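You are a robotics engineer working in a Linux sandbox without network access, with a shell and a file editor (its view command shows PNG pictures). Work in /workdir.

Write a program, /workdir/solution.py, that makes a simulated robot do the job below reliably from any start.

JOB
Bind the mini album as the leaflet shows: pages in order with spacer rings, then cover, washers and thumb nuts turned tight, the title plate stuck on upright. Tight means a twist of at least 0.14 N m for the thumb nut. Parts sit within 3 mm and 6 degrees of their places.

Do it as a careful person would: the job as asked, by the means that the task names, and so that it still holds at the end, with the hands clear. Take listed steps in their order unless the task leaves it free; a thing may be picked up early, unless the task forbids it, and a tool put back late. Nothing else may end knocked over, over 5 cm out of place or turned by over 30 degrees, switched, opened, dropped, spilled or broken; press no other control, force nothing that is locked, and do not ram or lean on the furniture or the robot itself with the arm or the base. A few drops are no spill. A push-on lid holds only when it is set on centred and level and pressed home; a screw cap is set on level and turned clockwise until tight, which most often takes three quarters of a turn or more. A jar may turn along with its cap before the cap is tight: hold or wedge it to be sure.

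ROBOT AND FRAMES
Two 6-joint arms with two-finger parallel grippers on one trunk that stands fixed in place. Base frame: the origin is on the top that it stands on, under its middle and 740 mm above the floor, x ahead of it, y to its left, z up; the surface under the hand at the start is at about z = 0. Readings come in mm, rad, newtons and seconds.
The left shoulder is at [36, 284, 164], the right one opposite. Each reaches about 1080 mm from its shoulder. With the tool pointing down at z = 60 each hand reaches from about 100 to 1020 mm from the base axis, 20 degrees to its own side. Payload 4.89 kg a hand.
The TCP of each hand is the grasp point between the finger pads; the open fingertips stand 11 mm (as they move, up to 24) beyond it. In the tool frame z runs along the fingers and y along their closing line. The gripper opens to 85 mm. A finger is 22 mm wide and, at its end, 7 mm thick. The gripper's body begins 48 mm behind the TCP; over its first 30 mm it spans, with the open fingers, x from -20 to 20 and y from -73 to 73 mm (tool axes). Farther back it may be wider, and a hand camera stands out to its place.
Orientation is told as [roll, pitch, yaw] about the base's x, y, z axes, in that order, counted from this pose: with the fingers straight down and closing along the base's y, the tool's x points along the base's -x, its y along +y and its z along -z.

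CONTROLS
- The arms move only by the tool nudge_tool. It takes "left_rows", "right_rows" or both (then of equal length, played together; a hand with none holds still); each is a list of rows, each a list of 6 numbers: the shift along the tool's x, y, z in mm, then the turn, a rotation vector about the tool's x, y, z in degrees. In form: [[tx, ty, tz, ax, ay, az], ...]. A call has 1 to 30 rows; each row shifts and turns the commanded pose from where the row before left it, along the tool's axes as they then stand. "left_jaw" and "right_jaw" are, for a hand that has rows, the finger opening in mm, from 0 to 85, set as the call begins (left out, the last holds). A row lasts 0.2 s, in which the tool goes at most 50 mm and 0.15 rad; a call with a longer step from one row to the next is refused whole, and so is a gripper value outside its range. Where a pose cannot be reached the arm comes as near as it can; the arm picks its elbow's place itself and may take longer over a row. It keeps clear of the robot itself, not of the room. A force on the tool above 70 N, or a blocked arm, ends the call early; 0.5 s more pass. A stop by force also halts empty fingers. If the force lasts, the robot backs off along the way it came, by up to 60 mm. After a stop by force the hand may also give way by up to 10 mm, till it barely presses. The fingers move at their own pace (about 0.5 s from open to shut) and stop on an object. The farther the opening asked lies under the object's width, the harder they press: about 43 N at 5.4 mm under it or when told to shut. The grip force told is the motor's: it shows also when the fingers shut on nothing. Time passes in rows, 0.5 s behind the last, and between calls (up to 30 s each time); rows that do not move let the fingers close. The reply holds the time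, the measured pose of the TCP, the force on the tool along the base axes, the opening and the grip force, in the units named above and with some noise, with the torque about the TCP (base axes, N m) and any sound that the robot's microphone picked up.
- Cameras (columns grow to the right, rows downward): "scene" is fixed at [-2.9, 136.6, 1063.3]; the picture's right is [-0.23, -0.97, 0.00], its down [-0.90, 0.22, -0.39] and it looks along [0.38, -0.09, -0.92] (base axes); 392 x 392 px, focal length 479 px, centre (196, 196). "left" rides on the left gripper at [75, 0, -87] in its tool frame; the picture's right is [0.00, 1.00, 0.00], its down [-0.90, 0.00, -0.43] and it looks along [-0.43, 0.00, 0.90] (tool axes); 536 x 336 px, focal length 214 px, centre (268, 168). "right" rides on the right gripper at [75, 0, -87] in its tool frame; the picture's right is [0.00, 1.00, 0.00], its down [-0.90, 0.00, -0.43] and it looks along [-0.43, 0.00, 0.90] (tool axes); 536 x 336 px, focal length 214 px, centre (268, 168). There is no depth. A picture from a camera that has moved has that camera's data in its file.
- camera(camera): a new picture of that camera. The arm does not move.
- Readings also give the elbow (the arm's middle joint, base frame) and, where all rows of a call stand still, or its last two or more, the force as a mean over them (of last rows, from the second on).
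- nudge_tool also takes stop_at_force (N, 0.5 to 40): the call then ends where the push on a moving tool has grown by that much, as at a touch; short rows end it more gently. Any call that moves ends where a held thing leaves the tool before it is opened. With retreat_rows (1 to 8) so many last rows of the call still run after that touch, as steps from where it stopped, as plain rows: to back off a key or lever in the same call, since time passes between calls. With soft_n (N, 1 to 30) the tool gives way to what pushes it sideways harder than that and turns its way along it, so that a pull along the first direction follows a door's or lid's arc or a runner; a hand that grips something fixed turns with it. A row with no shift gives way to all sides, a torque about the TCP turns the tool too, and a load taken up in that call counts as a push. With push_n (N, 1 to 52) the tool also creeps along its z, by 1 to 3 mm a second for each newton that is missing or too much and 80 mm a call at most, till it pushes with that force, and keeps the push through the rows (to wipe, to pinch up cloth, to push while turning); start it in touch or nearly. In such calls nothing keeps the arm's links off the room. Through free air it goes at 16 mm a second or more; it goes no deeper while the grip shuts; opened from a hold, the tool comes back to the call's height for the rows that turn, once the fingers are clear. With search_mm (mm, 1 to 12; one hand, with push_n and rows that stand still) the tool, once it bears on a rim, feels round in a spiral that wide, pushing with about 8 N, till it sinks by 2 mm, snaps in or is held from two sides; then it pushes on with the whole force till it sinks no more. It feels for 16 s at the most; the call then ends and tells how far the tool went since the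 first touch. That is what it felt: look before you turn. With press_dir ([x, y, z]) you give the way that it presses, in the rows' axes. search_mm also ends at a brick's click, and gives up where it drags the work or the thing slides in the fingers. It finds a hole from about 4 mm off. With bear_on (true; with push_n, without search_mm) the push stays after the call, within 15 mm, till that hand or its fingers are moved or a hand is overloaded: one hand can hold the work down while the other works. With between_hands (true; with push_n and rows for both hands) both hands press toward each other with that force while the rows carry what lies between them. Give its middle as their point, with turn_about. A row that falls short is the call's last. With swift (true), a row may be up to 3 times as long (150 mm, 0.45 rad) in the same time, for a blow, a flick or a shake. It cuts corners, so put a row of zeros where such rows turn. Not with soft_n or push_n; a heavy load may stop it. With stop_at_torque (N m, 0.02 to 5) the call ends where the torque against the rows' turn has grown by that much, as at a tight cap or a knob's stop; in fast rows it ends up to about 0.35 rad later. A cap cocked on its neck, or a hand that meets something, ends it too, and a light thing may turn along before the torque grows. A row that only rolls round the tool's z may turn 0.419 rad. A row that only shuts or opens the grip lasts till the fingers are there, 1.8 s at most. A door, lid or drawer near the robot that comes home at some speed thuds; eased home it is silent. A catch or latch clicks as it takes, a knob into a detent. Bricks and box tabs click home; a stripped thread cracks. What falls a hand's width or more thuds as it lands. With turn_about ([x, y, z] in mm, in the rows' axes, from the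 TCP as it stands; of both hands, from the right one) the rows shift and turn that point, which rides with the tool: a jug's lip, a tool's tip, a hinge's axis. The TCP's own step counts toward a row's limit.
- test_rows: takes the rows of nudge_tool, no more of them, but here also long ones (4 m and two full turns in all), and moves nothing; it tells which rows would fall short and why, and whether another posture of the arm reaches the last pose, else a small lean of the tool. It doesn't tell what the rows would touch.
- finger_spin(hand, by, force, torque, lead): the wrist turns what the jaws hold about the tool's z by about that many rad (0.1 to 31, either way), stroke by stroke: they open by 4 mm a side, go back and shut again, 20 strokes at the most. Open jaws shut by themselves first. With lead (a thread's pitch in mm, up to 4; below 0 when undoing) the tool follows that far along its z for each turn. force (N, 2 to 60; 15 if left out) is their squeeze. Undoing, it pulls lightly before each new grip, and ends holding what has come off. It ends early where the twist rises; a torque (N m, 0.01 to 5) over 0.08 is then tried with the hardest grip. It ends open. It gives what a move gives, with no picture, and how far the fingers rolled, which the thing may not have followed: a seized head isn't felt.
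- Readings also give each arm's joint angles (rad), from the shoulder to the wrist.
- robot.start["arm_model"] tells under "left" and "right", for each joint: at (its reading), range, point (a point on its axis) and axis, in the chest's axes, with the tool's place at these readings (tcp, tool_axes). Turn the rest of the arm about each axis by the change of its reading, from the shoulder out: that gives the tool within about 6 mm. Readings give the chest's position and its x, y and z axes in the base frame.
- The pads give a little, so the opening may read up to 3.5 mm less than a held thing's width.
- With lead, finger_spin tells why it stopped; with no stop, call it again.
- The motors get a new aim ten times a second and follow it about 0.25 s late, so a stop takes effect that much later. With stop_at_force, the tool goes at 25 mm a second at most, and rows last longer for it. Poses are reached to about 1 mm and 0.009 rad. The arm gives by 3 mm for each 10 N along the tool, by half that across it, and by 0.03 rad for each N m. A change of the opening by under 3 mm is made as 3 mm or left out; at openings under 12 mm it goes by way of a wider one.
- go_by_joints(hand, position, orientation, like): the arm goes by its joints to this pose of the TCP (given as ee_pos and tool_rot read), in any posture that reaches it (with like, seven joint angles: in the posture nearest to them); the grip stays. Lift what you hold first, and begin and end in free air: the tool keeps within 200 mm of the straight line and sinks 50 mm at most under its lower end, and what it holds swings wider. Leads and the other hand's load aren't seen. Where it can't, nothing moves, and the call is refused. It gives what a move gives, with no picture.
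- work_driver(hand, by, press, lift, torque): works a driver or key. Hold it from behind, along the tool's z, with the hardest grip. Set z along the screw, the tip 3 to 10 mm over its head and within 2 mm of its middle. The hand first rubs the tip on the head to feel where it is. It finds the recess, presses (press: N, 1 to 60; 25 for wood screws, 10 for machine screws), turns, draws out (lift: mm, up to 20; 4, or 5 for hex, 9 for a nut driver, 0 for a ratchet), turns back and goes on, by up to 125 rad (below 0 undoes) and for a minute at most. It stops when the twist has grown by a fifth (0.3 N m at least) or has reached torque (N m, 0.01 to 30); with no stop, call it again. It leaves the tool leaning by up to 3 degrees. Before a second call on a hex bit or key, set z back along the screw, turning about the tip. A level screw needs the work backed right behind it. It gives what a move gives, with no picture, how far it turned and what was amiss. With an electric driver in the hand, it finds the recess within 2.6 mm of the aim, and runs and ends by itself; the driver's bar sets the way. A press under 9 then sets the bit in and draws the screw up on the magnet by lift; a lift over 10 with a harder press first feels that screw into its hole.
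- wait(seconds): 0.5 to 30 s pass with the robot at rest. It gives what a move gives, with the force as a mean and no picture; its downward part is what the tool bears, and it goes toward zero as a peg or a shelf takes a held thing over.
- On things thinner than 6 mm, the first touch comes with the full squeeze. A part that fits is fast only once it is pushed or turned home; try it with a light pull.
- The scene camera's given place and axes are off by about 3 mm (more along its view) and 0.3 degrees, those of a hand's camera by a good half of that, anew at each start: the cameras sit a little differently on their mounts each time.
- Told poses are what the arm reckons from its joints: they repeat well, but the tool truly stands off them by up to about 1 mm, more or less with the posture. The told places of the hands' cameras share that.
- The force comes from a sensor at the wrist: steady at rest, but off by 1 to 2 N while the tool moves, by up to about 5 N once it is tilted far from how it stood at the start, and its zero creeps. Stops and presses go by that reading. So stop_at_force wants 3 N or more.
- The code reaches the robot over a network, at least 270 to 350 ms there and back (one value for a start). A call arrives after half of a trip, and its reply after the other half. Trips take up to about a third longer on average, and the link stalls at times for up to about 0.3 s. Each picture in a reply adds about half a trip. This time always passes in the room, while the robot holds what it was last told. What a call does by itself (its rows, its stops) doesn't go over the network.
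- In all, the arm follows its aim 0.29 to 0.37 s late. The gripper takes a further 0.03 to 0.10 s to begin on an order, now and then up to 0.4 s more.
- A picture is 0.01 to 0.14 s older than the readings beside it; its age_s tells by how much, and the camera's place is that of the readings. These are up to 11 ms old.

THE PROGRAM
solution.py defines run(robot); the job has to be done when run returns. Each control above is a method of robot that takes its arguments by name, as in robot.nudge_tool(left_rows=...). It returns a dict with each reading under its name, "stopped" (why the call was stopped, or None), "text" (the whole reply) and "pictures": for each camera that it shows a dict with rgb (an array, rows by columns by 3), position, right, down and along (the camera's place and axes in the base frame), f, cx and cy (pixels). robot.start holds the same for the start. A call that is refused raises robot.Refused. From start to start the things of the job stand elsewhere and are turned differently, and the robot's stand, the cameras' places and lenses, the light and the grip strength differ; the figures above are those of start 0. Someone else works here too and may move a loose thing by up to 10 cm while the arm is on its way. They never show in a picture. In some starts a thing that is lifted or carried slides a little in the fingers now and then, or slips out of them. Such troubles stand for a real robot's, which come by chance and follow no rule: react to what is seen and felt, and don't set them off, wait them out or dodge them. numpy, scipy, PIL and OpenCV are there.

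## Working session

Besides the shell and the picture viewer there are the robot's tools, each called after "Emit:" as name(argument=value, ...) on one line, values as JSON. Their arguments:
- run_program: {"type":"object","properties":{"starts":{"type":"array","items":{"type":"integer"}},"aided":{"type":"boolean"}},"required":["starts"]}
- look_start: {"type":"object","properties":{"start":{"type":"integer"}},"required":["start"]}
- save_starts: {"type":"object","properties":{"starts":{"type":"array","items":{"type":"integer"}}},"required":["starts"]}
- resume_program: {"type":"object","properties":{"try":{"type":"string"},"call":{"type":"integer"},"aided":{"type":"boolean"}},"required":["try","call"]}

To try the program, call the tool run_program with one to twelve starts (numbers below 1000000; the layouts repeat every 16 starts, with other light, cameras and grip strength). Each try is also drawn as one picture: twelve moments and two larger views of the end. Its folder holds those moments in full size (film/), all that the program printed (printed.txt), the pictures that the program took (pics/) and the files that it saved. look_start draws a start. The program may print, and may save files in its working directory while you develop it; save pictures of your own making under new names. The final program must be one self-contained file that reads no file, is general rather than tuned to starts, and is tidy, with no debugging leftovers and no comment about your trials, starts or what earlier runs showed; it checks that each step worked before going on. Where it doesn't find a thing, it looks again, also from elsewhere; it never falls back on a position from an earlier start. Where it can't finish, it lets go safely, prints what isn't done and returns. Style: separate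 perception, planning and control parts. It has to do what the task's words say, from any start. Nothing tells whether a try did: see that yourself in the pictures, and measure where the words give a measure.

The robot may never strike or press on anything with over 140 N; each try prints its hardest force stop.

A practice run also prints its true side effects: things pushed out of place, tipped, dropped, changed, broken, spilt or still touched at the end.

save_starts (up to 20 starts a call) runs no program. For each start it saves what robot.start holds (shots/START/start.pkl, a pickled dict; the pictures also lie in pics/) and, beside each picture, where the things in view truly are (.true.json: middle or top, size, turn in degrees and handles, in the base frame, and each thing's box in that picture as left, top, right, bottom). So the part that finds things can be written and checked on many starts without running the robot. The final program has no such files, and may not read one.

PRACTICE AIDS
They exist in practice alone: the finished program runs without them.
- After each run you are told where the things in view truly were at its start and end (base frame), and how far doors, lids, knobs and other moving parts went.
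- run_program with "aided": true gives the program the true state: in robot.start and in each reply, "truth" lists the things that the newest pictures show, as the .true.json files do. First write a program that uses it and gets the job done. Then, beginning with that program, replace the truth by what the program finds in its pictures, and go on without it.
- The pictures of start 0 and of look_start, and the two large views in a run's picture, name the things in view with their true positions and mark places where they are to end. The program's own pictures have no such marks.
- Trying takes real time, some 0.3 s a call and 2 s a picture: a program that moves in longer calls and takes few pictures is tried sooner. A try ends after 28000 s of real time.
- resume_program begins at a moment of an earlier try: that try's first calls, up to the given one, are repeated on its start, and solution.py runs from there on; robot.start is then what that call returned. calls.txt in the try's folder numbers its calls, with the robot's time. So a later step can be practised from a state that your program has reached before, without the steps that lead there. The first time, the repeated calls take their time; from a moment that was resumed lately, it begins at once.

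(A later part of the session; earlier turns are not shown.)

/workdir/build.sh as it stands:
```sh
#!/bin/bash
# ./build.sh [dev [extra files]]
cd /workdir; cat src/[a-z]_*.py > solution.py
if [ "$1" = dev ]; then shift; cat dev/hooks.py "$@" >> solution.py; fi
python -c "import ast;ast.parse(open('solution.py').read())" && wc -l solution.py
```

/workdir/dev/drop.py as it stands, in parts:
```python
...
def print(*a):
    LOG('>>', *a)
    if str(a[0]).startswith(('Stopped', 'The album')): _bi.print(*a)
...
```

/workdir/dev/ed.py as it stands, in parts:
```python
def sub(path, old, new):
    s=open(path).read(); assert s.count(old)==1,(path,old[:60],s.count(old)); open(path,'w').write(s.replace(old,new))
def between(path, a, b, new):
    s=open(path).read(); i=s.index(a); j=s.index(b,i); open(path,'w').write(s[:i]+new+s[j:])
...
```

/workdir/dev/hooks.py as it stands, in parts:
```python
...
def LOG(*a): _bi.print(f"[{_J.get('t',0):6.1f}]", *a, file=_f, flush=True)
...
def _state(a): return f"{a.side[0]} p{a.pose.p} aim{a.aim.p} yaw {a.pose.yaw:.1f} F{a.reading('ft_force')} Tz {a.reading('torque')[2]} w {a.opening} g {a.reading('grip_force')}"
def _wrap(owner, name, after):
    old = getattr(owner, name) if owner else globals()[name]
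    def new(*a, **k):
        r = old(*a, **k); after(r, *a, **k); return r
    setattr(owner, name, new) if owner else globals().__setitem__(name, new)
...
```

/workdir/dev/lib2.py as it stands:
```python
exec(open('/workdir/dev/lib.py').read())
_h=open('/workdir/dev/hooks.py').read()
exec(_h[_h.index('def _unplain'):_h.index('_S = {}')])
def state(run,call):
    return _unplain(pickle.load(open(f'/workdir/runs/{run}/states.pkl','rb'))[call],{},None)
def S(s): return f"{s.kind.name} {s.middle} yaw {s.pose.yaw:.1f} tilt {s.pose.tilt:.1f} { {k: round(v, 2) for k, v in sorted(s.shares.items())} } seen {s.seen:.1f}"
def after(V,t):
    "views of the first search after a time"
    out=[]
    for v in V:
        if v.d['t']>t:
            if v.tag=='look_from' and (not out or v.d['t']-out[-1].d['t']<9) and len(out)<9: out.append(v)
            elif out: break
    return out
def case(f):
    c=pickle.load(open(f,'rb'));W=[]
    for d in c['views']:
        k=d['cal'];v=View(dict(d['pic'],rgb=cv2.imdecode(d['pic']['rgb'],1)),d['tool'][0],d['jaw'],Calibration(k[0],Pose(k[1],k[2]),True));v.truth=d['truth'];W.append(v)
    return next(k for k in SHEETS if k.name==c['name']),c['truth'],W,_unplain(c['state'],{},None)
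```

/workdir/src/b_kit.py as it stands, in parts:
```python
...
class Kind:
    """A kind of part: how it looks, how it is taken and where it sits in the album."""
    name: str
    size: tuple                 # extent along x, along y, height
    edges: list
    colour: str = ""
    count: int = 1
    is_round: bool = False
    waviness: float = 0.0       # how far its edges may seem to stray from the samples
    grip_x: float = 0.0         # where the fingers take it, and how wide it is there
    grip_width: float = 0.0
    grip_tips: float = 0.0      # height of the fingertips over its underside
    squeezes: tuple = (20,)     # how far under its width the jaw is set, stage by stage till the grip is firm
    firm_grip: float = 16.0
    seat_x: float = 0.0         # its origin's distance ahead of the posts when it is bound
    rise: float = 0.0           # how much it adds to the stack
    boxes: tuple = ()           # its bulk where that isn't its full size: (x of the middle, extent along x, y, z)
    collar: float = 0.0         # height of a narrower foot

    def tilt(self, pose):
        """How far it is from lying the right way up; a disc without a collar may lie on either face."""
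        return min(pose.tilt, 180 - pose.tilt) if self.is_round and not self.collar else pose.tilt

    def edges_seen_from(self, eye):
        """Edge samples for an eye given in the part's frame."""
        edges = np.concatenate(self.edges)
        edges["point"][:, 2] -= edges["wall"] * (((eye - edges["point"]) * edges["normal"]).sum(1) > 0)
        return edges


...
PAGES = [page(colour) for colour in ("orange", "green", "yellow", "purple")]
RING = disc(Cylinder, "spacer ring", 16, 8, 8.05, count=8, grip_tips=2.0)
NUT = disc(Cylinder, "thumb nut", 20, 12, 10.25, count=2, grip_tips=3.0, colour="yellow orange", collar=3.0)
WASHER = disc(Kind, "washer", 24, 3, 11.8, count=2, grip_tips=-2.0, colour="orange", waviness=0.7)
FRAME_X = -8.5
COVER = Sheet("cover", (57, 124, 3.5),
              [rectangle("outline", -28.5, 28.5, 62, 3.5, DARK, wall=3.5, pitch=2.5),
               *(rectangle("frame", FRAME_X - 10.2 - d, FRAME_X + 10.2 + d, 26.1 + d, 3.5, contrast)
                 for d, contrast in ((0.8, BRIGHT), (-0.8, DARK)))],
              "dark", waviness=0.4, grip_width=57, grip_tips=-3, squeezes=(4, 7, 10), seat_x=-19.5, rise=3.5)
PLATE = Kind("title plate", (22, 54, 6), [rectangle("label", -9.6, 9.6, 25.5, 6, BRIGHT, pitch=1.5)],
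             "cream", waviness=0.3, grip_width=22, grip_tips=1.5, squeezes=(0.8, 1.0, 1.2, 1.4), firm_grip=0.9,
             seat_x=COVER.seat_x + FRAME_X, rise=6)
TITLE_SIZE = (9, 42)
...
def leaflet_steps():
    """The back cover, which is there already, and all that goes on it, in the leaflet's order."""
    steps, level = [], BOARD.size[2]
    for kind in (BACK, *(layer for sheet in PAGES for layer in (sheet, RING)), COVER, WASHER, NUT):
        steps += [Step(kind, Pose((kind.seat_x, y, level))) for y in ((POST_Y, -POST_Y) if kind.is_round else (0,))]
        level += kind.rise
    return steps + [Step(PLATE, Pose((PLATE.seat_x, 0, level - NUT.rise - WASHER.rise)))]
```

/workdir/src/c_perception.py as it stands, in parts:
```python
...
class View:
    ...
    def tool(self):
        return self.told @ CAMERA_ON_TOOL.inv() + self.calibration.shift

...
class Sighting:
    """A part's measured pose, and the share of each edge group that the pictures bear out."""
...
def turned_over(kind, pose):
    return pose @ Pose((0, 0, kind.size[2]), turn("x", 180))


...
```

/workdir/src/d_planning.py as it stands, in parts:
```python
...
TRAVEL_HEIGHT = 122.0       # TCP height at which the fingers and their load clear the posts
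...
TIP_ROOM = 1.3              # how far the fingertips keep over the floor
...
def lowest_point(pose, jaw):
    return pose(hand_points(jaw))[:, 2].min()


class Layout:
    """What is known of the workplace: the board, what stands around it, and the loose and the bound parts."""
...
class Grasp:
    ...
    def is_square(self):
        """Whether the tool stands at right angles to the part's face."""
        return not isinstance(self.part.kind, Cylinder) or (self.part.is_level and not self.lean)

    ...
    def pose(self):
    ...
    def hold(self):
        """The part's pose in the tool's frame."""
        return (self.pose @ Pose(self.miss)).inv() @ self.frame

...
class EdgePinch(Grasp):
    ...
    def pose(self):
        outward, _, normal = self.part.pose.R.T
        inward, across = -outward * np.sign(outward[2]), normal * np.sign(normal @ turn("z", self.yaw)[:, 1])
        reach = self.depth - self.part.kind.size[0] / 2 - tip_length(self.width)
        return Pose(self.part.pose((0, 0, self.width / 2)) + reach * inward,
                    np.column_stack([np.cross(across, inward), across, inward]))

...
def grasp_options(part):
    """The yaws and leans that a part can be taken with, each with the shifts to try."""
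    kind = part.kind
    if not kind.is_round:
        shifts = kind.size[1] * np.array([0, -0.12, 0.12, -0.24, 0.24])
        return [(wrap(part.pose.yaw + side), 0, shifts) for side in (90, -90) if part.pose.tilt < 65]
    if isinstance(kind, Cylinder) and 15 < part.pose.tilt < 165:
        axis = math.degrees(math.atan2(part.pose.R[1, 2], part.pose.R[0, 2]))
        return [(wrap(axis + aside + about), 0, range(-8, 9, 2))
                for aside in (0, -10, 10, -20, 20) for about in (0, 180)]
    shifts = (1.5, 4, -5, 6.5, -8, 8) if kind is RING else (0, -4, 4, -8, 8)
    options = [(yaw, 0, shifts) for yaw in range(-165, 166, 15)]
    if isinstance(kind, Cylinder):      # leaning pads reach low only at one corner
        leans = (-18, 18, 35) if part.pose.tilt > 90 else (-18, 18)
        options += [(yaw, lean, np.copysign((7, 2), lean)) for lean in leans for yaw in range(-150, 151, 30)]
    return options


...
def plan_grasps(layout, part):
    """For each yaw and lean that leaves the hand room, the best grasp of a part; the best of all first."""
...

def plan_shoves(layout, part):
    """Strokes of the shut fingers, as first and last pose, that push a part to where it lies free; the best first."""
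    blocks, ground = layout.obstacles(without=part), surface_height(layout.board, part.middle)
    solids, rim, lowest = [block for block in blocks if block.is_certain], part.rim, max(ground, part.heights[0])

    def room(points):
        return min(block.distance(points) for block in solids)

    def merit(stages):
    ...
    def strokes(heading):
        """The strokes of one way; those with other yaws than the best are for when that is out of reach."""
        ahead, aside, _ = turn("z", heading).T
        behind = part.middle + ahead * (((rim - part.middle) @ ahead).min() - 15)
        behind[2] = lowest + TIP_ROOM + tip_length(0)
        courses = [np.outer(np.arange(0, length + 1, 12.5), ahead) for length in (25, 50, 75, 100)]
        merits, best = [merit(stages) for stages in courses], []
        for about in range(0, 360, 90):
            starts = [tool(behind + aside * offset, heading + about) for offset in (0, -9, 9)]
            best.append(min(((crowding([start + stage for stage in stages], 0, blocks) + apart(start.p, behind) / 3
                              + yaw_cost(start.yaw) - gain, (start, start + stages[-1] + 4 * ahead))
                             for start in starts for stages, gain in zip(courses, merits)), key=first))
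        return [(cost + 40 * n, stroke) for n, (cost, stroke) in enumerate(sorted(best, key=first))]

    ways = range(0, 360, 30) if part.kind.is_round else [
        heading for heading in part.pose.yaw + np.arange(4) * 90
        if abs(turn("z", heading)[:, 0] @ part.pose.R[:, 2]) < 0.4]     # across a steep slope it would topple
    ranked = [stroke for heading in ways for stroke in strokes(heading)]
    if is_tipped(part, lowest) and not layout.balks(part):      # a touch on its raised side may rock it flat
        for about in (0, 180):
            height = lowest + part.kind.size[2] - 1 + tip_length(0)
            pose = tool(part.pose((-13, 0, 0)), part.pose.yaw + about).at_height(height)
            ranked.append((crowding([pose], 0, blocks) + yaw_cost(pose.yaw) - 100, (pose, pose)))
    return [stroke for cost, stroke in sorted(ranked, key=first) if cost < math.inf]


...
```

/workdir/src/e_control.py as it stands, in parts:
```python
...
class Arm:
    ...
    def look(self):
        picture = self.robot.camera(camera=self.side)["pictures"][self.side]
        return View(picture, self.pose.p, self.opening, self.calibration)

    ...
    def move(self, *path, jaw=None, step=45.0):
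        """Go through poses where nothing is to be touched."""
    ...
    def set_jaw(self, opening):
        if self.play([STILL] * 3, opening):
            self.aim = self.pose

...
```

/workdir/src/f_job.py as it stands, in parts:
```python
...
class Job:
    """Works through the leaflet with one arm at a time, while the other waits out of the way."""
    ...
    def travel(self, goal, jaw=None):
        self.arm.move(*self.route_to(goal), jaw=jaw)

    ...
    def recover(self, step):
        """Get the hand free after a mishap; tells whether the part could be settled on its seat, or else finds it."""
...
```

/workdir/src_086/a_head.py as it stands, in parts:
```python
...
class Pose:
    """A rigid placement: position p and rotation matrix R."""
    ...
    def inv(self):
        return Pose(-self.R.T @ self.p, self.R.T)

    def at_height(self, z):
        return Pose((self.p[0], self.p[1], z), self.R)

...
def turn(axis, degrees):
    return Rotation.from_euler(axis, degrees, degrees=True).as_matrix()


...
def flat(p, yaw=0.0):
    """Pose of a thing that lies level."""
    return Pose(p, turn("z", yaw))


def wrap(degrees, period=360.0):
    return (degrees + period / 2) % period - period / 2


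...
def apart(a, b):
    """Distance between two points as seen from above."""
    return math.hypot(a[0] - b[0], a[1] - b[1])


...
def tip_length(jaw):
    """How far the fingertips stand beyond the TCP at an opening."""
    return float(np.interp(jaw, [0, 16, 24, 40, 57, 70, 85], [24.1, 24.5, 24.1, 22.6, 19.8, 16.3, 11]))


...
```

```bash
cd /workdir && cat > dev/t34.py <<'E'
exec(open('/workdir/dev/lib2.py').read())
def world(B=(305,35),upto=17):
    L=Layout(flat((*B,0)));steps=leaflet_steps();album=L.bound[0].pose@steps[0].seat.inv()
    L.bound+=[Sighting(s.kind,album@s.seat) for s in steps[1:upto]]
    return L,album
if __name__=='__main__':
  L,album=world();print(album.p,[str(s) for s in leaflet_steps()][15:18])
  for x,y in ((360.5,43),(362,43),(360.5,60),(366,80),(280,35),(321,113)):
    for flip in (0,1):
        p=flat((x,y,8),0);p=turned_over(NUT,p) if flip else p
        part=Sighting(NUT,p);t=time.time();G=plan_grasps(L,part);Sv=plan_shoves(L,part)
        print((x,y,flip),len(G),[(round(g.yaw),g.lean,float(g.shift)) for g in G[:4]],'shoves',len(Sv),[(s.p.round().tolist(),e.p.round().tolist()) for s,e in Sv[:1]],round(time.time()-t,1))
E
OMP_NUM_THREADS=1 python dev/t34.py
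```

```text
[340.  35.   0.] ['washer on the right post at 59 mm', 'thumb nut on the left post at 62 mm', 'thumb nut on the right post at 62 mm']
(360.5, 43, 0) 0 [] shoves 0 [] 3.4
(360.5, 43, 1) 0 [] shoves 0 [] 4.7
(362, 43, 0) 0 [] shoves 0 [] 4.0
(362, 43, 1) 0 [] shoves 0 [] 4.8
(360.5, 60, 0) 0 [] shoves 0 [] 2.1
(360.5, 60, 1) 0 [] shoves 0 [] 3.9
(366, 80, 0) 4 [(0, 0, 8.0), (15, 0, 8.0), (-165, 0, -8.0), (0, -18, -2.0)] shoves 2 [([375.0, 55.0, 33.0], [375.0, 134.0, 33.0])] 1.7
(366, 80, 1) 4 [(0, 0, 8.0), (15, 0, 8.0), (-165, 0, -8.0), (0, -18, -2.0)] shoves 2 [([375.0, 55.0, 33.0], [375.0, 134.0, 33.0])] 2.5
(280, 35, 0) 1 [(0, 0, -8.0)] shoves 2 [([271.0, 60.0, 33.0], [271.0, -44.0, 33.0])] 6.6
(280, 35, 1) 2 [(0, 35, 2.0), (0, 0, -8.0)] shoves 2 [([271.0, 10.0, 33.0], [271.0, 114.0, 33.0])] 8.2
(321, 113, 0) 4 [(90, 0, 8.0), (-90, 0, -8.0), (90, -18, -2.0), (-90, 18, 2.0)] shoves 4 [([296.0, 122.0, 33.0], [400.0, 122.0, 33.0])] 1.5
(321, 113, 1) 5 [(-90, 35, 2.0), (-90, 18, 2.0), (90, 0, 8.0), (-90, 0, -8.0)] shoves 4 [([296.0, 122.0, 33.0], [400.0, 122.0, 33.0])] 1.8
```

```bash
cd /workdir && cat dev/stress.py; echo ------; cat dev/drop.py; echo ------; cat dev/sum.sh; echo -----; cat dev/hooks.py | cut -c1-220
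```

```text
import random as _random
_DROPS = {'orange page': 1, 'green page': 2, 'yellow page': 3, 'purple page': 3, 'cover': 2}
_put_on, _bind2 = Job.put_on, Job.bind
class _Dropped(Exception): pass
def _dropping(j, step):
    arm = j.arm
    if 'rng' not in _J: _J['rng'] = _random.Random(int(abs(arm.robot.start['left_ee_pos'][0] * 977)) + _J.get('call0', 0)); _J['done'] = {}
    rng = _J['rng']; n = _J['done'].get(id(step), 0)
    if n < _DROPS.get(step.kind.name, 0):
        _J['done'][id(step)] = n + 1
        goal = (j.album @ step.seat @ j.grasp.hold.inv()).at_height(TRAVEL_HEIGHT)
        j.travel(goal)
        for _ in range(20):
            wild = rng.random() < 0.3
            pose = Pose(goal.p + (rng.uniform(-60, 50), rng.uniform(-75, 75), 8 + 30 * wild),
                        turn('z', rng.uniform(-25, 25)) @ turn('y', rng.uniform(-20, 20) * (1 + 2 * wild)) @ turn('x', rng.uniform(-8, 8)) @ goal.R)
            if j.can_reach(pose, pose @ Pose((0, 0, -25))): break
        arm.move(pose)
        arm.set_jaw(step.kind.grip_width + 8); arm.set_jaw(step.kind.grip_width - step.kind.squeezes[-1])
        arm.move(goal + (0, 0, 30), goal)
        v = arm.look()
        LOG('DROP', step, pose.p - goal.p, [(t['centre'], t['yaw'], t['tilt']) for t in v.truth if step.kind.name[-4:] in t['name'] and (t['tilt'] > 1 or abs(t['yaw'] + 90) > 2)])
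        raise _Dropped()
    return _put_on(j, step)
def _bind3(j, step):
    again = False
    while True:
        try:
            if again:
                try:
                    if j.recover(step): return
                except Mishap as m: LOG('first recover', m)
            return _bind2(j, step)
        except _Dropped: again = True
Job.put_on, Job.bind = _dropping, _bind3
_bs = Job.bind
def _bind4(j, step):
    if step.kind is WASHER and 'washer' not in _DROPS: raise Unfinished('test over')
    return _bs(j, step)
Job.bind = _bind4
def print(*a):
    LOG('>>', *a)
    if str(a[0]).startswith(('Stopped', 'The album')): _bi.print(*a)
_wrap(None, 'shove', lambda r, a, s, e: LOG('   SHOVED', s.p, e.p, round(s.yaw), _state(a)))
_wrap(None, 'take', lambda r, a, g: type(g) is not Grasp and LOG('   SPECIAL', type(g).__name__, round(g.yaw), g.lean, g.shift))
------

import random as _random
_P = {'spacer ring': 0.12, 'cover': 1.0, 'washer': 0.35, 'thumb nut': 0.25, 'title plate': 0.7}
_put_on = Job.put_on
def _dropping(j, step):
    arm = j.arm
    if 'rng' not in _J: _J['rng'] = _random.Random(int(abs(arm.robot.start['left_ee_pos'][0] * 977))); _J['done'] = set()
    rng = _J['rng']
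    if id(step) not in _J['done'] and rng.random() < _P.get(step.kind.name, 0.15):
        _J['done'].add(id(step))
        seat = j.album @ step.seat
        goal = (seat @ j.grasp.hold.inv()).at_height(TRAVEL_HEIGHT)
        rows = arm.rows_along(j.layout.route(arm.aim, goal))
        k = rng.randint(2, len(rows) + 2)
        if k > len(rows):
            j.travel(goal); seated = seat @ j.checked_hold().inv(); j.is_offered = True
            arm.move(seated.at_height(rng.uniform(STUD_TOP + seated.p[2] - step.seat.p[2] + 1, TRAVEL_HEIGHT)))
        else:
            arm.play(rows[:k])
        LOG('DROP', step, f'row {k}/{len(rows)}', arm.pose.p)
        arm.play((rows[k:] + [STILL] * 2)[:2], step.kind.grip_width + 6)
        arm.set_jaw(step.kind.grip_width - step.kind.squeezes[-1])
        arm.give_up_move('dropped for a test')
    _J['done'].add(id(step))
    return _put_on(j, step)
Job.put_on = _dropping
_print = print
def print(*a):
    LOG('>>', *a)
    if str(a[0]).startswith(('Stopped', 'The album')): _bi.print(*a)
_wrap(None, 'shove', lambda r, a, s, e: LOG('   SHOVED', s.p, e.p, round(s.yaw), _state(a)))
_wrap(None, 'take', lambda r, a, g: type(g) is not Grasp and LOG('   SPECIAL', type(g).__name__, round(g.yaw), g.lean, g.shift))
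------
#!/bin/bash
for d in /workdir/runs/$1*; do echo "## $(basename $d)"; grep "DROP\|SHOVED\|SPECIAL\|>> \|Error\|first recover\|refused" $d/log.txt | grep -v ">> bound: spacer\|Not done" | sed -E 's/ at [0-9]+ mm//; s/; the commanded.*//; s/ [lr] p\[.*//' | cut -c1-${2:-150}; done
-----


# ---- development hooks ----
import pickle as _pk, builtins as _bi, traceback as _tb, time as _time
np.set_printoptions(suppress=True, linewidth=250, precision=2)
_f = open('log.txt', 'w'); _D = []; _J = {}
def LOG(*a): _bi.print(f"[{_J.get('t',0):6.1f}]", *a, file=_f, flush=True)
def print(*a):
    LOG('>>', *a)
    if not str(a[0]).startswith('bound'): _bi.print(*a)
def _extra(o): return [l[:110] for l in o['text'].split('\n') if not l.startswith(('head pan', 'time_s', 'left', 'right', 'chest', 'hardest', 'stops so'))]
def _state(a): return f"{a.side[0]} p{a.pose.p} aim{a.aim.p} yaw {a.pose.yaw:.1f} F{a.reading('ft_force')} Tz {a.reading('torque')[2]} w {a.opening} g {a.reading('grip_force')}"
def _wrap(owner, name, after):
    old = getattr(owner, name) if owner else globals()[name]
    def new(*a, **k):
        r = old(*a, **k); after(r, *a, **k); return r
    setattr(owner, name, new) if owner else globals().__setitem__(name, new)
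def _look(self):
    o = self.robot.camera(camera=self.side); p = o['pictures'][self.side]
    v = View(p, self.pose.p, self.opening, self.calibration); v.truth = o.get('truth', []); v.n = len(_D)
    c = self.calibration
    _D.append(dict(side=self.side, pic=p, truth=v.truth, jaw=self.opening, tool=(self.pose.p, self.pose.R), t=_J.get('t'), cal=(c.shift, c.mount.p, c.mount.R), tag=_tb.extract_stack()[-2].name))
    if c.done and np.abs(v.tcp - v.tool.p).max() > 0.8: LOG('shift', v.n, v.tcp - v.tool.p)
    return v
Arm.look = _look
def _played(r, a, rows, jaw=None, **k):
    _J['t'] = a.reply['time_s']; e = [l for l in _extra(a.reply) if 'as much' not in l]
    if e: LOG('   text', _state(a), e)
_wrap(Arm, 'play', _played)
_wrap(Arm, 'lower', lambda r, a, z, **k: r and LOG(f'   touch to {z:.1f}', _state(a)))
_wrap(Arm, 'push', lambda r, a, rows, f: LOG(f'   push {f}', _state(a)))
_wrap(Arm, 'bear_down', lambda r, a, d: LOG(f'   bear {r}', _state(a)))
_wrap(Arm, 'spin', lambda r, a, p, h: LOG('   spin', r))
_wrap(Arm, 'weigh', lambda r, a: LOG('   weigh', r))
_wrap(None, 'take', lambda r, a, g: LOG('   took', g.part.kind.name, f'shift {g.shift}', _state(a), 'want', g.pose.p))
_wrap(None, 'calibrate', lambda r, V: LOG('calibrate', r, len(V), V[0].calibration.shift, V[0].calibration.mount.p, np.degrees(spin_vector(V[0].calibration.mount.R))))
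def _true(V, p):
    T = [t for v in V[-1:] for t in v.truth if np.linalg.norm(np.array(t['centre']) - p) < 9]
    return [(t['name'][-4:], t['centre'], t['yaw'], t['tilt']) for t in T]
def _s(s): return f"{s.kind.name} {s.middle} yaw {s.pose.yaw:.1f} tilt {s.pose.tilt:.0f} { {k: round(v, 2) for k, v in sorted(s.shares.items())} } seen {s.seen:.1f}"
_wrap(None, 'fit_again', lambda r, p, V, *a: LOG(f'   again #{V[-1].n}', _s(r), 'moved', r.middle - p.middle, _true(V, r.middle)))
def _inhand(r, k, h, v):
    _D[v.n]['hold'] = (k.name, h.p, h.R)
    LOG(f'   inhand #{v.n}', k.name, r.pose.p - h.p, f'{np.degrees(spin_vector(h.R.T @ r.pose.R))[2]:.2f}', {k: round(v, 2) for k, v in r.shares.items()}, f'{r.seen:.2f}', (v.tool @ r.pose)((0, 0, k.size[2] / 2)), _true(
_wrap(None, 'fit_in_hand', _inhand)
_fit = fit
def fit(kind, guess, views, slack, spans=(4, 3, 2, 2), skip=""):
    r = _fit(kind, guess, views, slack, spans, skip)
    if skip:
        LOG(f'   seated #{views[-1].n}', _s(r), 'off', r.pose.p - guess.p, _true(views, r.middle))
        _D[views[-1].n].setdefault('seated', []).append((kind.name, guess.p, guess.R))
    return r
_wrap(Job, 'take_stock', lambda r, j, *a: LOG('stock', [(p.kind.name[-4:], *map(int, p.middle), round(p.score, 2), int(p.pose.tilt)) for p in j.layout.loose], 'missing', [k.name for k in j.missing_kinds()]))
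_wrap(None, 'twist', lambda r, a, p, t: LOG('   twist', t, r, f'turned {30 - a.aim.yaw:.0f}'))
_run = run
def run(robot):
    try: _run(robot)
    except Exception:
        LOG(_tb.format_exc()); raise
    finally:
        for d in _D: d['pic'] = dict(d['pic'], rgb=cv2.imencode('.png', np.uint8(d['pic']['rgb']))[1])
        _pk.dump(_D, open('views.pkl', 'wb')); LOG('end, cpu', _time.process_time())


class _Proxy:
    """Counts and logs the calls."""
    def __init__(self, robot): self._r = robot; self.n = _J.get('call0', 0); self.f = open('full.txt', 'w')
    def __getattr__(self, name):
        x = getattr(self._r, name)
        if name in ('start', 'Refused'): return x
        def call(**k):
            self.n += 1
            try: o = x(**k)
            except Exception as e:
                LOG('refused', name, str(e)[:200]); raise
            s = k.get('hand') or ('left' if 'left_rows' in k else 'right' if 'right_rows' in k else None)
            if name == 'test_rows':
                if 'every row is in reach' not in o['text']: _bi.print(self.n, 'test', s, o['text'][:200].replace('\n', ' '), file=self.f)
            elif s:
                _bi.print(self.n, o['time_s'], name[:6], s[0], len(k.get(s + '_rows', [])), {a: b for a, b in k.items() if 'rows' not in a and a != 'hand'}, o[s + '_ee_pos'], o[s + '_tool_rot'], o[s + '_ft_force'], o[s +
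            return o
        return call
def _plain(o, memo):
    if id(o) in memo: return ('ref', id(o))
    if isinstance(o, Kind): return ('kind', o.name)
    if isinstance(o, _Proxy): return ('robot',)
    if isinstance(o, (list, tuple)): return ('seq', type(o).__name__, [_plain(x, memo) for x in o])
    if isinstance(o, dict): return ('dict', {k: _plain(x, memo) for k, x in o.items() if k not in ('pictures', 'truth', 'arm_model')})
    if type(o).__name__ in globals() and hasattr(o, '__dict__') and type(o).__module__ == Pose.__module__:
        memo[id(o)] = o; return ('obj', id(o), type(o).__name__, {k: _plain(x, memo) for k, x in o.__dict__.items()})
    return ('raw', o)
def _unplain(d, memo, robot):
    t = d[0]
    if t == 'ref': return memo[d[1]]
    if t == 'kind': return next(k for k in LOOSE_KINDS + [BACK, BOARD] if k.name == d[1])
    if t == 'robot': return robot
    if t == 'seq': return (list if d[1] == 'list' else tuple)(_unplain(x, memo, robot) for x in d[2])
    if t == 'dict': return {k: _unplain(x, memo, robot) for k, x in d[1].items()}
    if t == 'raw': return d[1]
    o = memo[d[1]] = object.__new__(globals()[d[2]])
    for k, x in d[3].items(): setattr(o, k, _unplain(x, memo, robot))
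    return o
_S = {}
def _checkpoint(name):
    old = getattr(Job, name)
    def new(j, *a):
        n = j.arm.robot.n; _S[n] = _plain(j, {}); LOG(f'== {name} call {n}', *a)
        _pk.dump(_S, open('states.pkl', 'wb'))
        return old(j, *a)
    setattr(Job, name, new)
for _n in ('bind', 'recover'): _checkpoint(_n)
_fw = Job.find_workplace
Job.find_workplace = lambda j: None if '_RESUME' in globals() else _fw(j)
_init = Job.__init__
def _job_init(j, robot):
    if '_RESUME' in globals():
        import base64, zlib
        _J['call0'], d = _pk.loads(zlib.decompress(base64.b64decode(_RESUME)))
        p = _Proxy(robot); _init(j, p) if 'left_ee_pos' in robot.start else None
        old = _unplain(d, {}, p).__dict__
        j.__dict__.update(old)
        for a in (j.arm, j.other):
            if a.side + '_ee_pos' in robot.start:
                if np.linalg.norm(np.array(robot.start[a.side + '_ee_pos']) - a.pose.p) > 2:
                    LOG('REPLAY DIFFERS', a.side); a.reply = robot.start; a.aim = a.pose
        if '_FIX' in globals(): _FIX(j)
    else: _init(j, _Proxy(robot))
Job.__init__ = _job_init
```

```bash
cd /workdir && cat > /tmp/e1.py <<'E'
import sys;sys.path.insert(0,'dev')
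from ed import *
sub(K,'''    firm_grip: float = 16.0
''','''    firm_grip: float = 16.0
    dodge: float = 0.0          # how far the fingers can lean away from a wall beside it and still bear on it
''')
sub(K,'count=8, grip_tips=2.0)','count=8, grip_tips=2.0, dodge=9)')
sub(K,'count=2, grip_tips=3.0, colour="yellow orange", collar=3.0)','count=2, grip_tips=3.0, dodge=12, colour="yellow orange", collar=3.0)')
sub(K,'count=2, grip_tips=-2.0, colour="orange"','count=2, grip_tips=-2.0, dodge=4, colour="orange"')
sub(K,'''             seat_x=COVER.seat_x + FRAME_X, rise=6)''','''             dodge=10, seat_x=COVER.seat_x + FRAME_X, rise=6)''')
sub(P,'''        return not isinstance(self.part.kind, Cylinder) or (self.part.is_level and not self.lean)''',
'''        return not self.lean and (self.part.is_level or not isinstance(self.part.kind, Cylinder))''')
between(P,'''    if isinstance(kind, Cylinder) and 15 < part.pose.tilt < 165:''','''    if isinstance(kind, Cylinder):      # leaning pads''',
'''    dodges = [(-kind.dodge, [8]), (kind.dodge, [-8])]
    if isinstance(kind, Cylinder) and 15 < part.pose.tilt < 165:
        axis = math.degrees(math.atan2(part.pose.R[1, 2], part.pose.R[0, 2]))
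        return [(wrap(axis + aside + about), *way) for way in ((0, range(-8, 9, 2)), *dodges)
                for aside in (0, -10, 10, -20, 20) for about in (0, 180)]
    upright = (0, (1.5, 4, -5, 6.5, -8, 8) if kind is RING else (0, -4, 4, -8, 8))
    ways = [upright] if 15 < part.pose.tilt < 165 else [upright, *dodges]
    options = [(yaw, *way) for way in ways for yaw in range(-165, 166, 15)]
''')
sub(P,'''        behind[2] = lowest + TIP_ROOM + tip_length(0)
''','''        behind[2] = lowest + TIP_ROOM
''')
sub(P,'''            starts = [tool(behind + aside * offset, heading + about) for offset in (0, -9, 9)]
''','''            dodge = part.kind.dodge * {90: -1, 270: 1}.get(about, 0) * (part.kind is not WASHER)
            starts = [on_tiptoe(behind + aside * 9 * side, heading + about, lean)
                      for side in (0, -1, 1) for lean in {0, side * dodge}]
''')
sub(P,'''def plan_shoves(layout, part):''','''def on_tiptoe(point, yaw, lean=0.0):
    """Tool pose with the shut fingertips over a point, and their lowest corner at its height."""
    pose = tool(point, yaw, lean) @ Pose((0, 0, -tip_length(0)))
    return pose + (0, 0, point[2] - lowest_point(pose, 0))


def plan_shoves(layout, part):''')
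sub(P,'''            height = lowest + part.kind.size[2] - 1 + tip_length(0)
            pose = tool(part.pose((-13, 0, 0)), part.pose.yaw + about).at_height(height)
''','''            pose = on_tiptoe((*part.pose((-13, 0, 0))[:2], lowest + part.kind.size[2] - 1), part.pose.yaw + about)
''')
E
python /tmp/e1.py && ./build.sh && sed -n '/^def grasp_options/,/^def yaw_cost/p' src/d_planning.py && cat > dev/t35.py <<'E'
__name__='x';exec(open('/workdir/dev/t34.py').read())
import sys
half=int(sys.argv[1])
def places(rx,ry):
    for y in (-60,-46,-25,0,25,46,60): yield f'b{y}',(320.5+28.5+rx+0.3+3*(abs(abs(y)-46)<8+ry*0.5)*2,35+y)
    for y in (-25,0,46): yield f'f{y}',(320.5-28.5-rx-0.3-6*(y==46),35+y)
    for x in (0,19): yield f'e{x}',(320.5+x,35+68+ry+0.3)
cases=[('ring',RING,12,np.eye(3)),('ringx',RING,12,turn('y',90)),('ringy',RING,12,turn('x',90)),('wash1',WASHER,14,np.eye(3)),('wash2',WASHER,15,np.eye(3)),
 ('nut',NUT,17,np.eye(3)),('nutflip',NUT,17,turn('x',180)),('nutx',NUT,17,turn('y',90)),('nuty',NUT,17,turn('x',90)),('plate',PLATE,18,np.eye(3))]
for name,kind,upto,R in cases[half::2]:
    L,album=world(upto=upto);out=[]
    ext=abs(R)@np.array(kind.size)/2
    for tag,(x,y) in places(ext[0],ext[1]):
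        part=Sighting(kind,Pose((x,y,8+ext[2]),R)@Pose((0,0,-kind.size[2]/2)))
        G=plan_grasps(L,part);out.append(f"{tag}:"+(f"G{G[0].lean:.0f}" if G else 'S' if plan_shoves(L,part) else '---'))
    print(name,*out,flush=True)
E
export OMP_NUM_THREADS=1; (python dev/t35.py 0 > /tmp/a.txt 2>&1 &) ; python dev/t35.py 1; sleep 20; cat /tmp/a.txt
```

```text
2138 solution.py
def grasp_options(part):
    """The yaws and leans that a part can be taken with, each with the shifts to try."""
    kind = part.kind
    if not kind.is_round:
        shifts = kind.size[1] * np.array([0, -0.12, 0.12, -0.24, 0.24])
        return [(wrap(part.pose.yaw + side), 0, shifts) for side in (90, -90) if part.pose.tilt < 65]
    dodges = [(-kind.dodge, [8]), (kind.dodge, [-8])]
    if isinstance(kind, Cylinder) and 15 < part.pose.tilt < 165:
        axis = math.degrees(math.atan2(part.pose.R[1, 2], part.pose.R[0, 2]))
        return [(wrap(axis + aside + about), *way) for way in ((0, range(-8, 9, 2)), *dodges)
                for aside in (0, -10, 10, -20, 20) for about in (0, 180)]
    upright = (0, (1.5, 4, -5, 6.5, -8, 8) if kind is RING else (0, -4, 4, -8, 8))
    ways = [upright] if 15 < part.pose.tilt < 165 else [upright, *dodges]
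    options = [(yaw, *way) for way in ways for yaw in range(-165, 166, 15)]
    if isinstance(kind, Cylinder):      # leaning pads reach low only at one corner
        leans = (-18, 18, 35) if part.pose.tilt > 90 else (-18, 18)
        options += [(yaw, lean, np.copysign((7, 2), lean)) for lean in leans for yaw in range(-150, 151, 30)]
    return options


def yaw_cost(yaw):
ringx b-60:S b-46:G0 b-25:S b0:G-9 b25:S b46:G0 b60:S f-25:S f0:G9 f46:G9 e0:S e19:S
wash1 b-60:G0 b-46:G0 b-25:G-4 b0:G-4 b25:G-4 b46:G0 b60:G0 f-25:G4 f0:G4 f46:G0 e0:G0 e19:G0
nut b-60:G0 b-46:G0 b-25:G-12 b0:G-12 b25:G-12 b46:G0 b60:G0 f-25:G12 f0:G12 f46:G0 e0:G0 e19:G0
nutx b-60:G12 b-46:G12 b-25:S b0:G-12 b25:S b46:G12 b60:G12 f-25:G12 f0:G12 f46:G-12 e0:S e19:S
plate b-60:S b-46:S b-25:S b0:S b25:S b46:S b60:S f-25:S f0:S f46:S e0:G0 e19:G0
ring b-60:G0 b-46:G0 b-25:S b0:G-9 b25:S b46:G0 b60:G0 f-25:G9 f0:G0 f46:G0 e0:G0 e19:G0
ringy b-60:S b-46:S b-25:--- b0:S b25:--- b46:S b60:S f-25:--- f0:S f46:S e0:G9 e19:G9
wash2 b-60:G0 b-46:G0 b-25:G-4 b0:G-4 b25:G-4 b46:G0 b60:G0 f-25:G4 f0:G4 f46:G0 e0:G0 e19:G0
nutflip b-60:G18 b-46:G12 b-25:G-12 b0:G-12 b25:G-12 b46:G12 b60:G18 f-25:G12 f0:G12 f46:G35 e0:G35 e19:G35
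```

```bash
cd /workdir && cat /tmp/a.txt | tail -1; cat > dev/small.py <<'E'

import random as _random
_DROPS = {'spacer ring': 1, 'washer': 2, 'thumb nut': 2, 'title plate': 2}
_put_on, _bind2 = Job.put_on, Job.bind
class _Dropped(Exception): pass
def _dropping(j, step):
    arm = j.arm; kind = step.kind
    if 'rng' not in _J: _J['rng'] = _random.Random(int(abs(arm.robot.start['left_ee_pos'][0] * 977)) + _J.get('call0', 0)); _J['done'] = {}
    rng = _J['rng']; n = _J['done'].get(id(step), 0)
    if n < _DROPS.get(kind.name, 0) and step.seat.p[2] > 40:
        _J['done'][id(step)] = n + 1
        goal = (j.album @ step.seat @ j.grasp.hold.inv()).at_height(TRAVEL_HEIGHT)
        j.travel(goal)
        r, u = kind.size[0] / 2, rng.random()
        x = 9.5 + r + rng.uniform(0, 3) if u < 0.6 else -48.5 - r - rng.uniform(0, 3) if u < 0.8 else rng.uniform(-55, 16)
        y = rng.uniform(-30, 30) if u < 0.8 else rng.uniform(-60, 60)
        pose = (j.album @ Pose((x, y, 0)) @ j.grasp.hold.inv()).at_height(rng.choice((102, 102, TRAVEL_HEIGHT)))
        j.travel(pose)
        arm.set_jaw(kind.grip_width + 8); arm.set_jaw(kind.grip_width - 3)
        arm.move(pose.at_height(TRAVEL_HEIGHT), goal + (60, 0, 60), jaw=60)
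        v = arm.look(); arm.move(goal, jaw=5)
        LOG('DROP', step, round(x), round(y), [(j.album.inv()(t['centre']).round().tolist(), t['tilt']) for t in v.truth if kind.name[-4:] in t['name'] and 3 < apart(t['centre'], j.album((0, 42, 0))) < 130 and apart(t['centre'], j.album((0, -42, 0))) > 3])
        raise _Dropped()
    return _put_on(j, step)
def _bind3(j, step):
    again = False
    while True:
        try:
            if again:
                try:
                    if j.recover(step): return
                except Mishap as m: LOG('first recover', m)
            return _bind2(j, step)
        except _Dropped: again = True
Job.put_on, Job.bind = _dropping, _bind3
def print(*a):
    LOG('>>', *a)
    if str(a[0]).startswith(('Stopped', 'The album')): _bi.print(*a)
_wrap(None, 'shove', lambda r, a, s, e: LOG('   SHOVED', s.p.round(), e.p.round(), round(s.yaw), round(180 - s.tilt), _state(a)))
_take = take
def take(a, g):
    if g.lean or abs(g.shift) > 4: LOG('   SPECIAL', type(g).__name__, round(g.yaw), g.lean, g.shift)
    return _take(a, g)
E
./build.sh dev dev/small.py
```

```text
nutflip b-60:G18 b-46:G12 b-25:G-12 b0:G-12 b25:G-12 b46:G12 b60:G18 f-25:G12 f0:G12 f46:G35 e0:G35 e19:G35
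2309 solution.py
```

Emit:
run_program(starts=[1094,1095,1096,1097,1098,1099], aided=true)

```text
start 1094: the program ran to its end; ended at 4246 s after 2575 calls; force stops 0; side effects: none; picture: runs/088_start1094/film.png
truly, at the start (base frame, mm): album page middle [370.0, -220.0, 21.0], turned -90.0 degrees; album page middle [265.0, 290.0, 21.0], turned -90.0 degrees; album page middle [470.0, 290.0, 21.0], turned -90.0 degrees; spacer ring middle [424.0, -37.0, 12.0], turned 150.0 degrees; spacer ring middle [393.0, 121.0, 12.0], turned 162.0 degrees; album page middle [265.0, -220.0, 21.0], turned -90.0 degrees; spacer ring middle [338.0, 209.0, 12.0], turned -175.0 degrees; album front cover middle [471.0, -220.0, 18.0], turned -90.0 degrees; title plate middle [370.0, 290.0, 19.0], turned -90.0 degrees; flower washer middle [460.0, 160.0, 18.0], turned -90.0 degrees; flower washer middle [460.0, -90.0, 18.0], turned -90.0 degrees; thumb nut middle [470.0, 95.0, 14.0], turned -90.0 degrees; thumb nut middle [147.0, -65.0, 6.0], turned 15.0 degrees; album leaflet middle [616.0, 35.0, 133.0], turned -90.0 degrees; cotton napkin middle [354.0, -438.0, 23.0], its own corners [[360.0, -448.0, 1.0], [314.0, -534.0, 1.0], [379.0, -464.0, 1.0], [401.0, -316.0, 1.0]], 21% lying open; album back cover middle [370.0, 35.0, 40.0], turned -90.0 degrees
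truly, at the end (base frame, mm): album page middle [370.0, 35.0, 17.0], turned -91.0 degrees; album page middle [370.0, 35.0, 28.0], turned -91.0 degrees; album page middle [370.0, 35.0, 39.0], turned -91.0 degrees; album front cover middle [370.0, 35.0, 57.0], turned -91.0 degrees; title plate middle [430.0, 378.0, 3.0], turned 2.0 degrees; flower washer middle [390.0, 77.0, 60.0], turned -91.0 degrees; flower washer middle [389.0, -7.0, 60.0], turned -95.0 degrees; thumb nut middle [389.0, -7.0, 68.0], turned -136.0 degrees; thumb nut middle [390.0, 77.0, 68.0], turned -95.0 degrees; album back cover middle [370.0, 35.0, 40.0], turned -91.0 degrees; album project board middle [355.0, 35.0, 8.0], turned -90.0 degrees; album leaflet middle [616.0, 35.0, 133.0], turned -90.0 degrees
Stopped: the title plate at 59 mm couldn't be bound

start 1095: the program ran to its end; ended at 3306 s after 1937 calls; force stops 0; side effects: none; picture: runs/088_start1095/film.png
truly, at the start (base frame, mm): album page middle [370.0, -270.0, 21.0], turned -90.0 degrees; spacer ring middle [280.0, -105.0, 12.0], turned 92.0 degrees; album page middle [265.0, 240.0, 21.0], turned -90.0 degrees; spacer ring middle [414.0, 250.0, 12.0], turned 118.0 degrees; spacer ring middle [282.0, -13.0, 12.0], turned 85.0 degrees; album page middle [470.0, 240.0, 21.0], turned -90.0 degrees; spacer ring middle [426.0, 340.0, 4.0], turned -175.0 degrees; spacer ring middle [289.0, -66.0, 12.0], turned -109.0 degrees; album page middle [265.0, -270.0, 21.0], turned -90.0 degrees; spacer ring middle [327.0, 339.0, 4.0], turned 91.0 degrees; spacer ring middle [341.0, 84.0, 12.0], turned 81.0 degrees; album front cover middle [471.0, -270.0, 18.0], turned -90.0 degrees; title plate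 middle [370.0, 240.0, 19.0], turned -90.0 degrees; flower washer middle [460.0, 110.0, 18.0], turned -90.0 degrees; flower washer middle [460.0, -140.0, 18.0], turned -90.0 degrees; thumb nut middle [482.0, 70.0, 14.0], turned -151.0 degrees
truly, at the end (base frame, mm): album page middle [368.0, -16.0, 17.0], turned -90.0 degrees; album page middle [368.0, -16.0, 28.0], turned -90.0 degrees; album page middle [368.0, -16.0, 39.0], turned -90.0 degrees; album page middle [368.0, -16.0, 50.0], turned -90.0 degrees; album front cover middle [363.0, -19.0, 57.0], turned -81.0 degrees; title plate middle [369.0, 239.0, 19.0], turned -90.0 degrees; flower washer middle [389.0, -58.0, 60.0], turned -82.0 degrees; flower washer middle [358.0, 38.0, 60.0], turned -85.0 degrees; thumb nut middle [414.0, 48.0, 19.0], turned 153.0 degrees; thumb nut middle [263.0, 34.0, 14.0], turned -89.0 degrees; album back cover middle [369.0, -16.0, 40.0], turned -90.0 degrees; album project board middle [354.0, -16.0, 8.0], turned -90.0 degrees; album leaflet middle [616.0, -15.0, 133.0], turned -90.0 degrees
Stopped: the thumb nut on the left post at 62 mm doesn't turn tight

start 1096: the program ran to its end; ended at 2388 s after 1415 calls; force stops 1, the hardest at 70 N; side effects: none; picture: runs/088_start1096/film.png
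truly, at the start (base frame, mm): album page middle [320.0, -170.0, 21.0], turned -90.0 degrees; spacer ring middle [90.0, -5.0, 4.0], turned 59.0 degrees; spacer ring middle [242.0, 73.0, 12.0], turned -72.0 degrees; album page middle [215.0, 340.0, 21.0], turned -90.0 degrees; spacer ring middle [436.0, -1.0, 12.0], turned 177.0 degrees; spacer ring middle [197.0, 258.0, 12.0], turned -87.0 degrees; album page middle [420.0, 340.0, 21.0], turned -90.0 degrees; spacer ring middle [152.0, 106.0, 12.0], turned -177.0 degrees; spacer ring middle [344.0, 185.0, 12.0], turned -93.0 degrees; album page middle [215.0, -170.0, 21.0], turned -90.0 degrees; spacer ring middle [264.0, 218.0, 12.0], turned 46.0 degrees; spacer ring middle [392.0, 88.0, 12.0], turned -16.0 degrees; album front cover middle [421.0, -170.0, 18.0], turned -90.0 degrees; title plate middle [320.0, 340.0, 19.0], turned -90.0 degrees; flower washer middle [410.0, 210.0, 18.0], turned -90.0 degrees; flower washer middle [410.0, -40.0, 18.0], turned -90.0 degrees
truly, at the end (base frame, mm): album page middle [320.0, 85.0, 17.0], turned -90.0 degrees; album page middle [321.0, 85.0, 28.0], turned -90.0 degrees; album page middle [321.0, 85.0, 39.0], turned -90.0 degrees; album page middle [321.0, 85.0, 50.0], turned -91.0 degrees; album front cover middle [321.0, 85.0, 57.0], turned -90.0 degrees; title plate middle [320.0, 341.0, 19.0], turned -90.0 degrees; flower washer middle [340.0, 42.0, 60.0], turned -10.0 degrees; flower washer middle [325.0, 80.0, 60.0], turned -83.0 degrees; thumb nut middle [460.0, 124.0, 19.0], turned 180.0 degrees; thumb nut middle [150.0, -116.0, 14.0], turned -86.0 degrees; album back cover middle [321.0, 85.0, 40.0], turned -90.0 degrees; album project board middle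 [305.0, 85.0, 8.0], turned -90.0 degrees; album leaflet middle [566.0, 85.0, 133.0], turned -90.0 degrees
Stopped: the thumb nut on the left post at 62 mm doesn't turn tight

start 1097: the program ran to its end; ended at 3186 s after 2127 calls; force stops 0; side effects: none; picture: runs/088_start1097/film.png
truly, at the start (base frame, mm): album page middle [320.0, -220.0, 21.0], turned -90.0 degrees; album page middle [215.0, 290.0, 21.0], turned -90.0 degrees; spacer ring middle [202.0, 202.0, 12.0], turned -124.0 degrees; spacer ring middle [172.0, 35.0, 12.0], turned -47.0 degrees; album page middle [420.0, 290.0, 21.0], turned -90.0 degrees; album page middle [215.0, -220.0, 21.0], turned -90.0 degrees; spacer ring middle [523.0, 330.0, 4.0], turned -119.0 degrees; spacer ring middle [294.0, 237.0, 12.0], turned 36.0 degrees; album front cover middle [421.0, -220.0, 18.0], turned -90.0 degrees; title plate middle [320.0, 290.0, 19.0], turned -90.0 degrees; flower washer middle [410.0, 160.0, 18.0], turned -90.0 degrees; flower washer middle [410.0, -90.0, 18.0], turned -90.0 degrees; thumb nut middle [420.0, 95.0, 14.0], turned -90.0 degrees; thumb nut middle [500.0, -223.0, 6.0], turned -163.0 degrees; album leaflet middle [566.0, 35.0, 133.0], turned -90.0 degrees; album back cover middle [320.0, 35.0, 40.0], turned -90.0 degrees
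truly, at the end (base frame, mm): album page middle [320.0, 35.0, 17.0], turned -90.0 degrees; album page middle [320.0, 35.0, 28.0], turned -90.0 degrees; album page middle [320.0, 35.0, 39.0], turned -90.0 degrees; album page middle [320.0, 34.0, 50.0], turned -90.0 degrees; album front cover middle [320.0, 34.0, 57.0], turned -90.0 degrees; title plate middle [319.0, 290.0, 19.0], turned -90.0 degrees; flower washer middle [340.0, -7.0, 60.0], turned -87.0 degrees; flower washer middle [340.0, 77.0, 60.0], turned -90.0 degrees; thumb nut middle [361.0, -18.0, 14.0], turned -91.0 degrees; thumb nut middle [361.0, 5.0, 14.0], turned 136.0 degrees; album back cover middle [320.0, 35.0, 40.0], turned -90.0 degrees; album project board middle [304.0, 35.0, 8.0], turned -90.0 degrees; album leaflet middle [566.0, 35.0, 133.0], turned -90.0 degrees
Stopped: the thumb nut on the left post at 62 mm couldn't be bound

start 1098: the program ran to its end; ended at 1715 s after 1231 calls; force stops 0; side effects: none; picture: runs/088_start1098/film.png
truly, at the start (base frame, mm): album page middle [370.0, -170.0, 21.0], turned -90.0 degrees; spacer ring middle [175.0, -15.0, 4.0], turned -7.0 degrees; spacer ring middle [200.0, 131.0, 12.0], turned 75.0 degrees; album page middle [265.0, 340.0, 21.0], turned -90.0 degrees; spacer ring middle [390.0, -80.0, 12.0], turned 72.0 degrees; spacer ring middle [274.0, 31.0, 12.0], turned -16.0 degrees; album page middle [470.0, 340.0, 21.0], turned -90.0 degrees; spacer ring middle [368.0, 262.0, 12.0], turned -67.0 degrees; spacer ring middle [106.0, -219.0, 4.0], turned -130.0 degrees; album page middle [265.0, -170.0, 21.0], turned -90.0 degrees; spacer ring middle [210.0, 79.0, 12.0], turned 86.0 degrees; spacer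 ring middle [233.0, 119.0, 12.0], turned 168.0 degrees; album front cover middle [471.0, -170.0, 18.0], turned -90.0 degrees; title plate middle [370.0, 340.0, 19.0], turned -90.0 degrees; flower washer middle [460.0, 210.0, 18.0], turned -90.0 degrees; flower washer middle [460.0, -40.0, 18.0], turned -90.0 degrees
truly, at the end (base frame, mm): album page middle [371.0, 87.0, 17.0], turned -90.0 degrees; spacer ring middle [391.0, 129.0, 52.0], turned -11.0 degrees; album page middle [371.0, 87.0, 28.0], turned -90.0 degrees; album page middle [371.0, 87.0, 39.0], turned -90.0 degrees; spacer ring middle [335.0, 116.0, 12.0], turned -120.0 degrees; album page middle [371.0, 87.0, 50.0], turned -90.0 degrees; album front cover middle [471.0, -169.0, 18.0], turned -90.0 degrees; title plate middle [370.0, 341.0, 19.0], turned -90.0 degrees; flower washer middle [460.0, 211.0, 18.0], turned -90.0 degrees; flower washer middle [460.0, -39.0, 18.0], turned -90.0 degrees; thumb nut middle [470.0, 146.0, 14.0], turned -90.0 degrees; thumb nut middle [273.0, -75.0, 14.0], turned 144.0 degrees; album back cover middle [371.0, 87.0, 40.0], turned -90.0 degrees; album project board middle [355.0, 86.0, 8.0], turned -90.0 degrees; album leaflet middle [616.0, 85.0, 133.0], turned -90.0 degrees
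Stopped: the spacer ring on the right post at 47 mm couldn't be bound

start 1099: the program ran to its end; ended at 2106 s after 1309 calls; force stops 0; side effects: none; picture: runs/088_start1099/film.png
truly, at the start (base frame, mm): album page middle [320.0, -220.0, 21.0], turned -90.0 degrees; spacer ring middle [146.0, 193.0, 12.0], turned -17.0 degrees; spacer ring middle [317.0, -62.0, 12.0], turned -75.0 degrees; album page middle [215.0, 290.0, 21.0], turned -90.0 degrees; spacer ring middle [236.0, 192.0, 12.0], turned 95.0 degrees; spacer ring middle [337.0, -108.0, 12.0], turned -15.0 degrees; album page middle [420.0, 290.0, 21.0], turned -90.0 degrees; spacer ring middle [298.0, 202.0, 12.0], turned -96.0 degrees; spacer ring middle [492.0, -221.0, 4.0], turned -17.0 degrees; album page middle [215.0, -220.0, 21.0], turned -90.0 degrees; spacer ring middle [153.0, -57.0, 12.0], turned 118.0 degrees; spacer ring middle [346.0, 124.0, 12.0], turned 26.0 degrees; album front cover middle [421.0, -220.0, 18.0], turned -90.0 degrees; title plate middle [320.0, 290.0, 19.0], turned -90.0 degrees; flower washer middle [410.0, 160.0, 18.0], turned -90.0 degrees; flower washer middle [410.0, -90.0, 18.0], turned -90.0 degrees
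truly, at the end (base frame, mm): album page middle [320.0, 34.0, 17.0], turned -90.0 degrees; spacer ring middle [336.0, 6.0, 52.0], turned -19.0 degrees; album page middle [320.0, 34.0, 28.0], turned -90.0 degrees; album page middle [320.0, 34.0, 39.0], turned -90.0 degrees; spacer ring middle [340.0, 76.0, 52.0], turned 103.0 degrees; album page middle [320.0, 34.0, 50.0], turned -90.0 degrees; album front cover middle [421.0, -220.0, 18.0], turned -90.0 degrees; title plate middle [320.0, 290.0, 19.0], turned -90.0 degrees; flower washer middle [410.0, 160.0, 18.0], turned -90.0 degrees; flower washer middle [410.0, -90.0, 18.0], turned -90.0 degrees; thumb nut middle [420.0, 95.0, 14.0], turned -90.0 degrees; thumb nut middle [140.0, 102.0, 14.0], turned 67.0 degrees; album back cover middle [321.0, 34.0, 40.0], turned -90.0 degrees; album project board middle [305.0, 35.0, 8.0], turned -90.0 degrees; album leaflet middle [566.0, 35.0, 133.0], turned -90.0 degrees
Stopped: the spacer ring on the right post at 47 mm couldn't be bound
```

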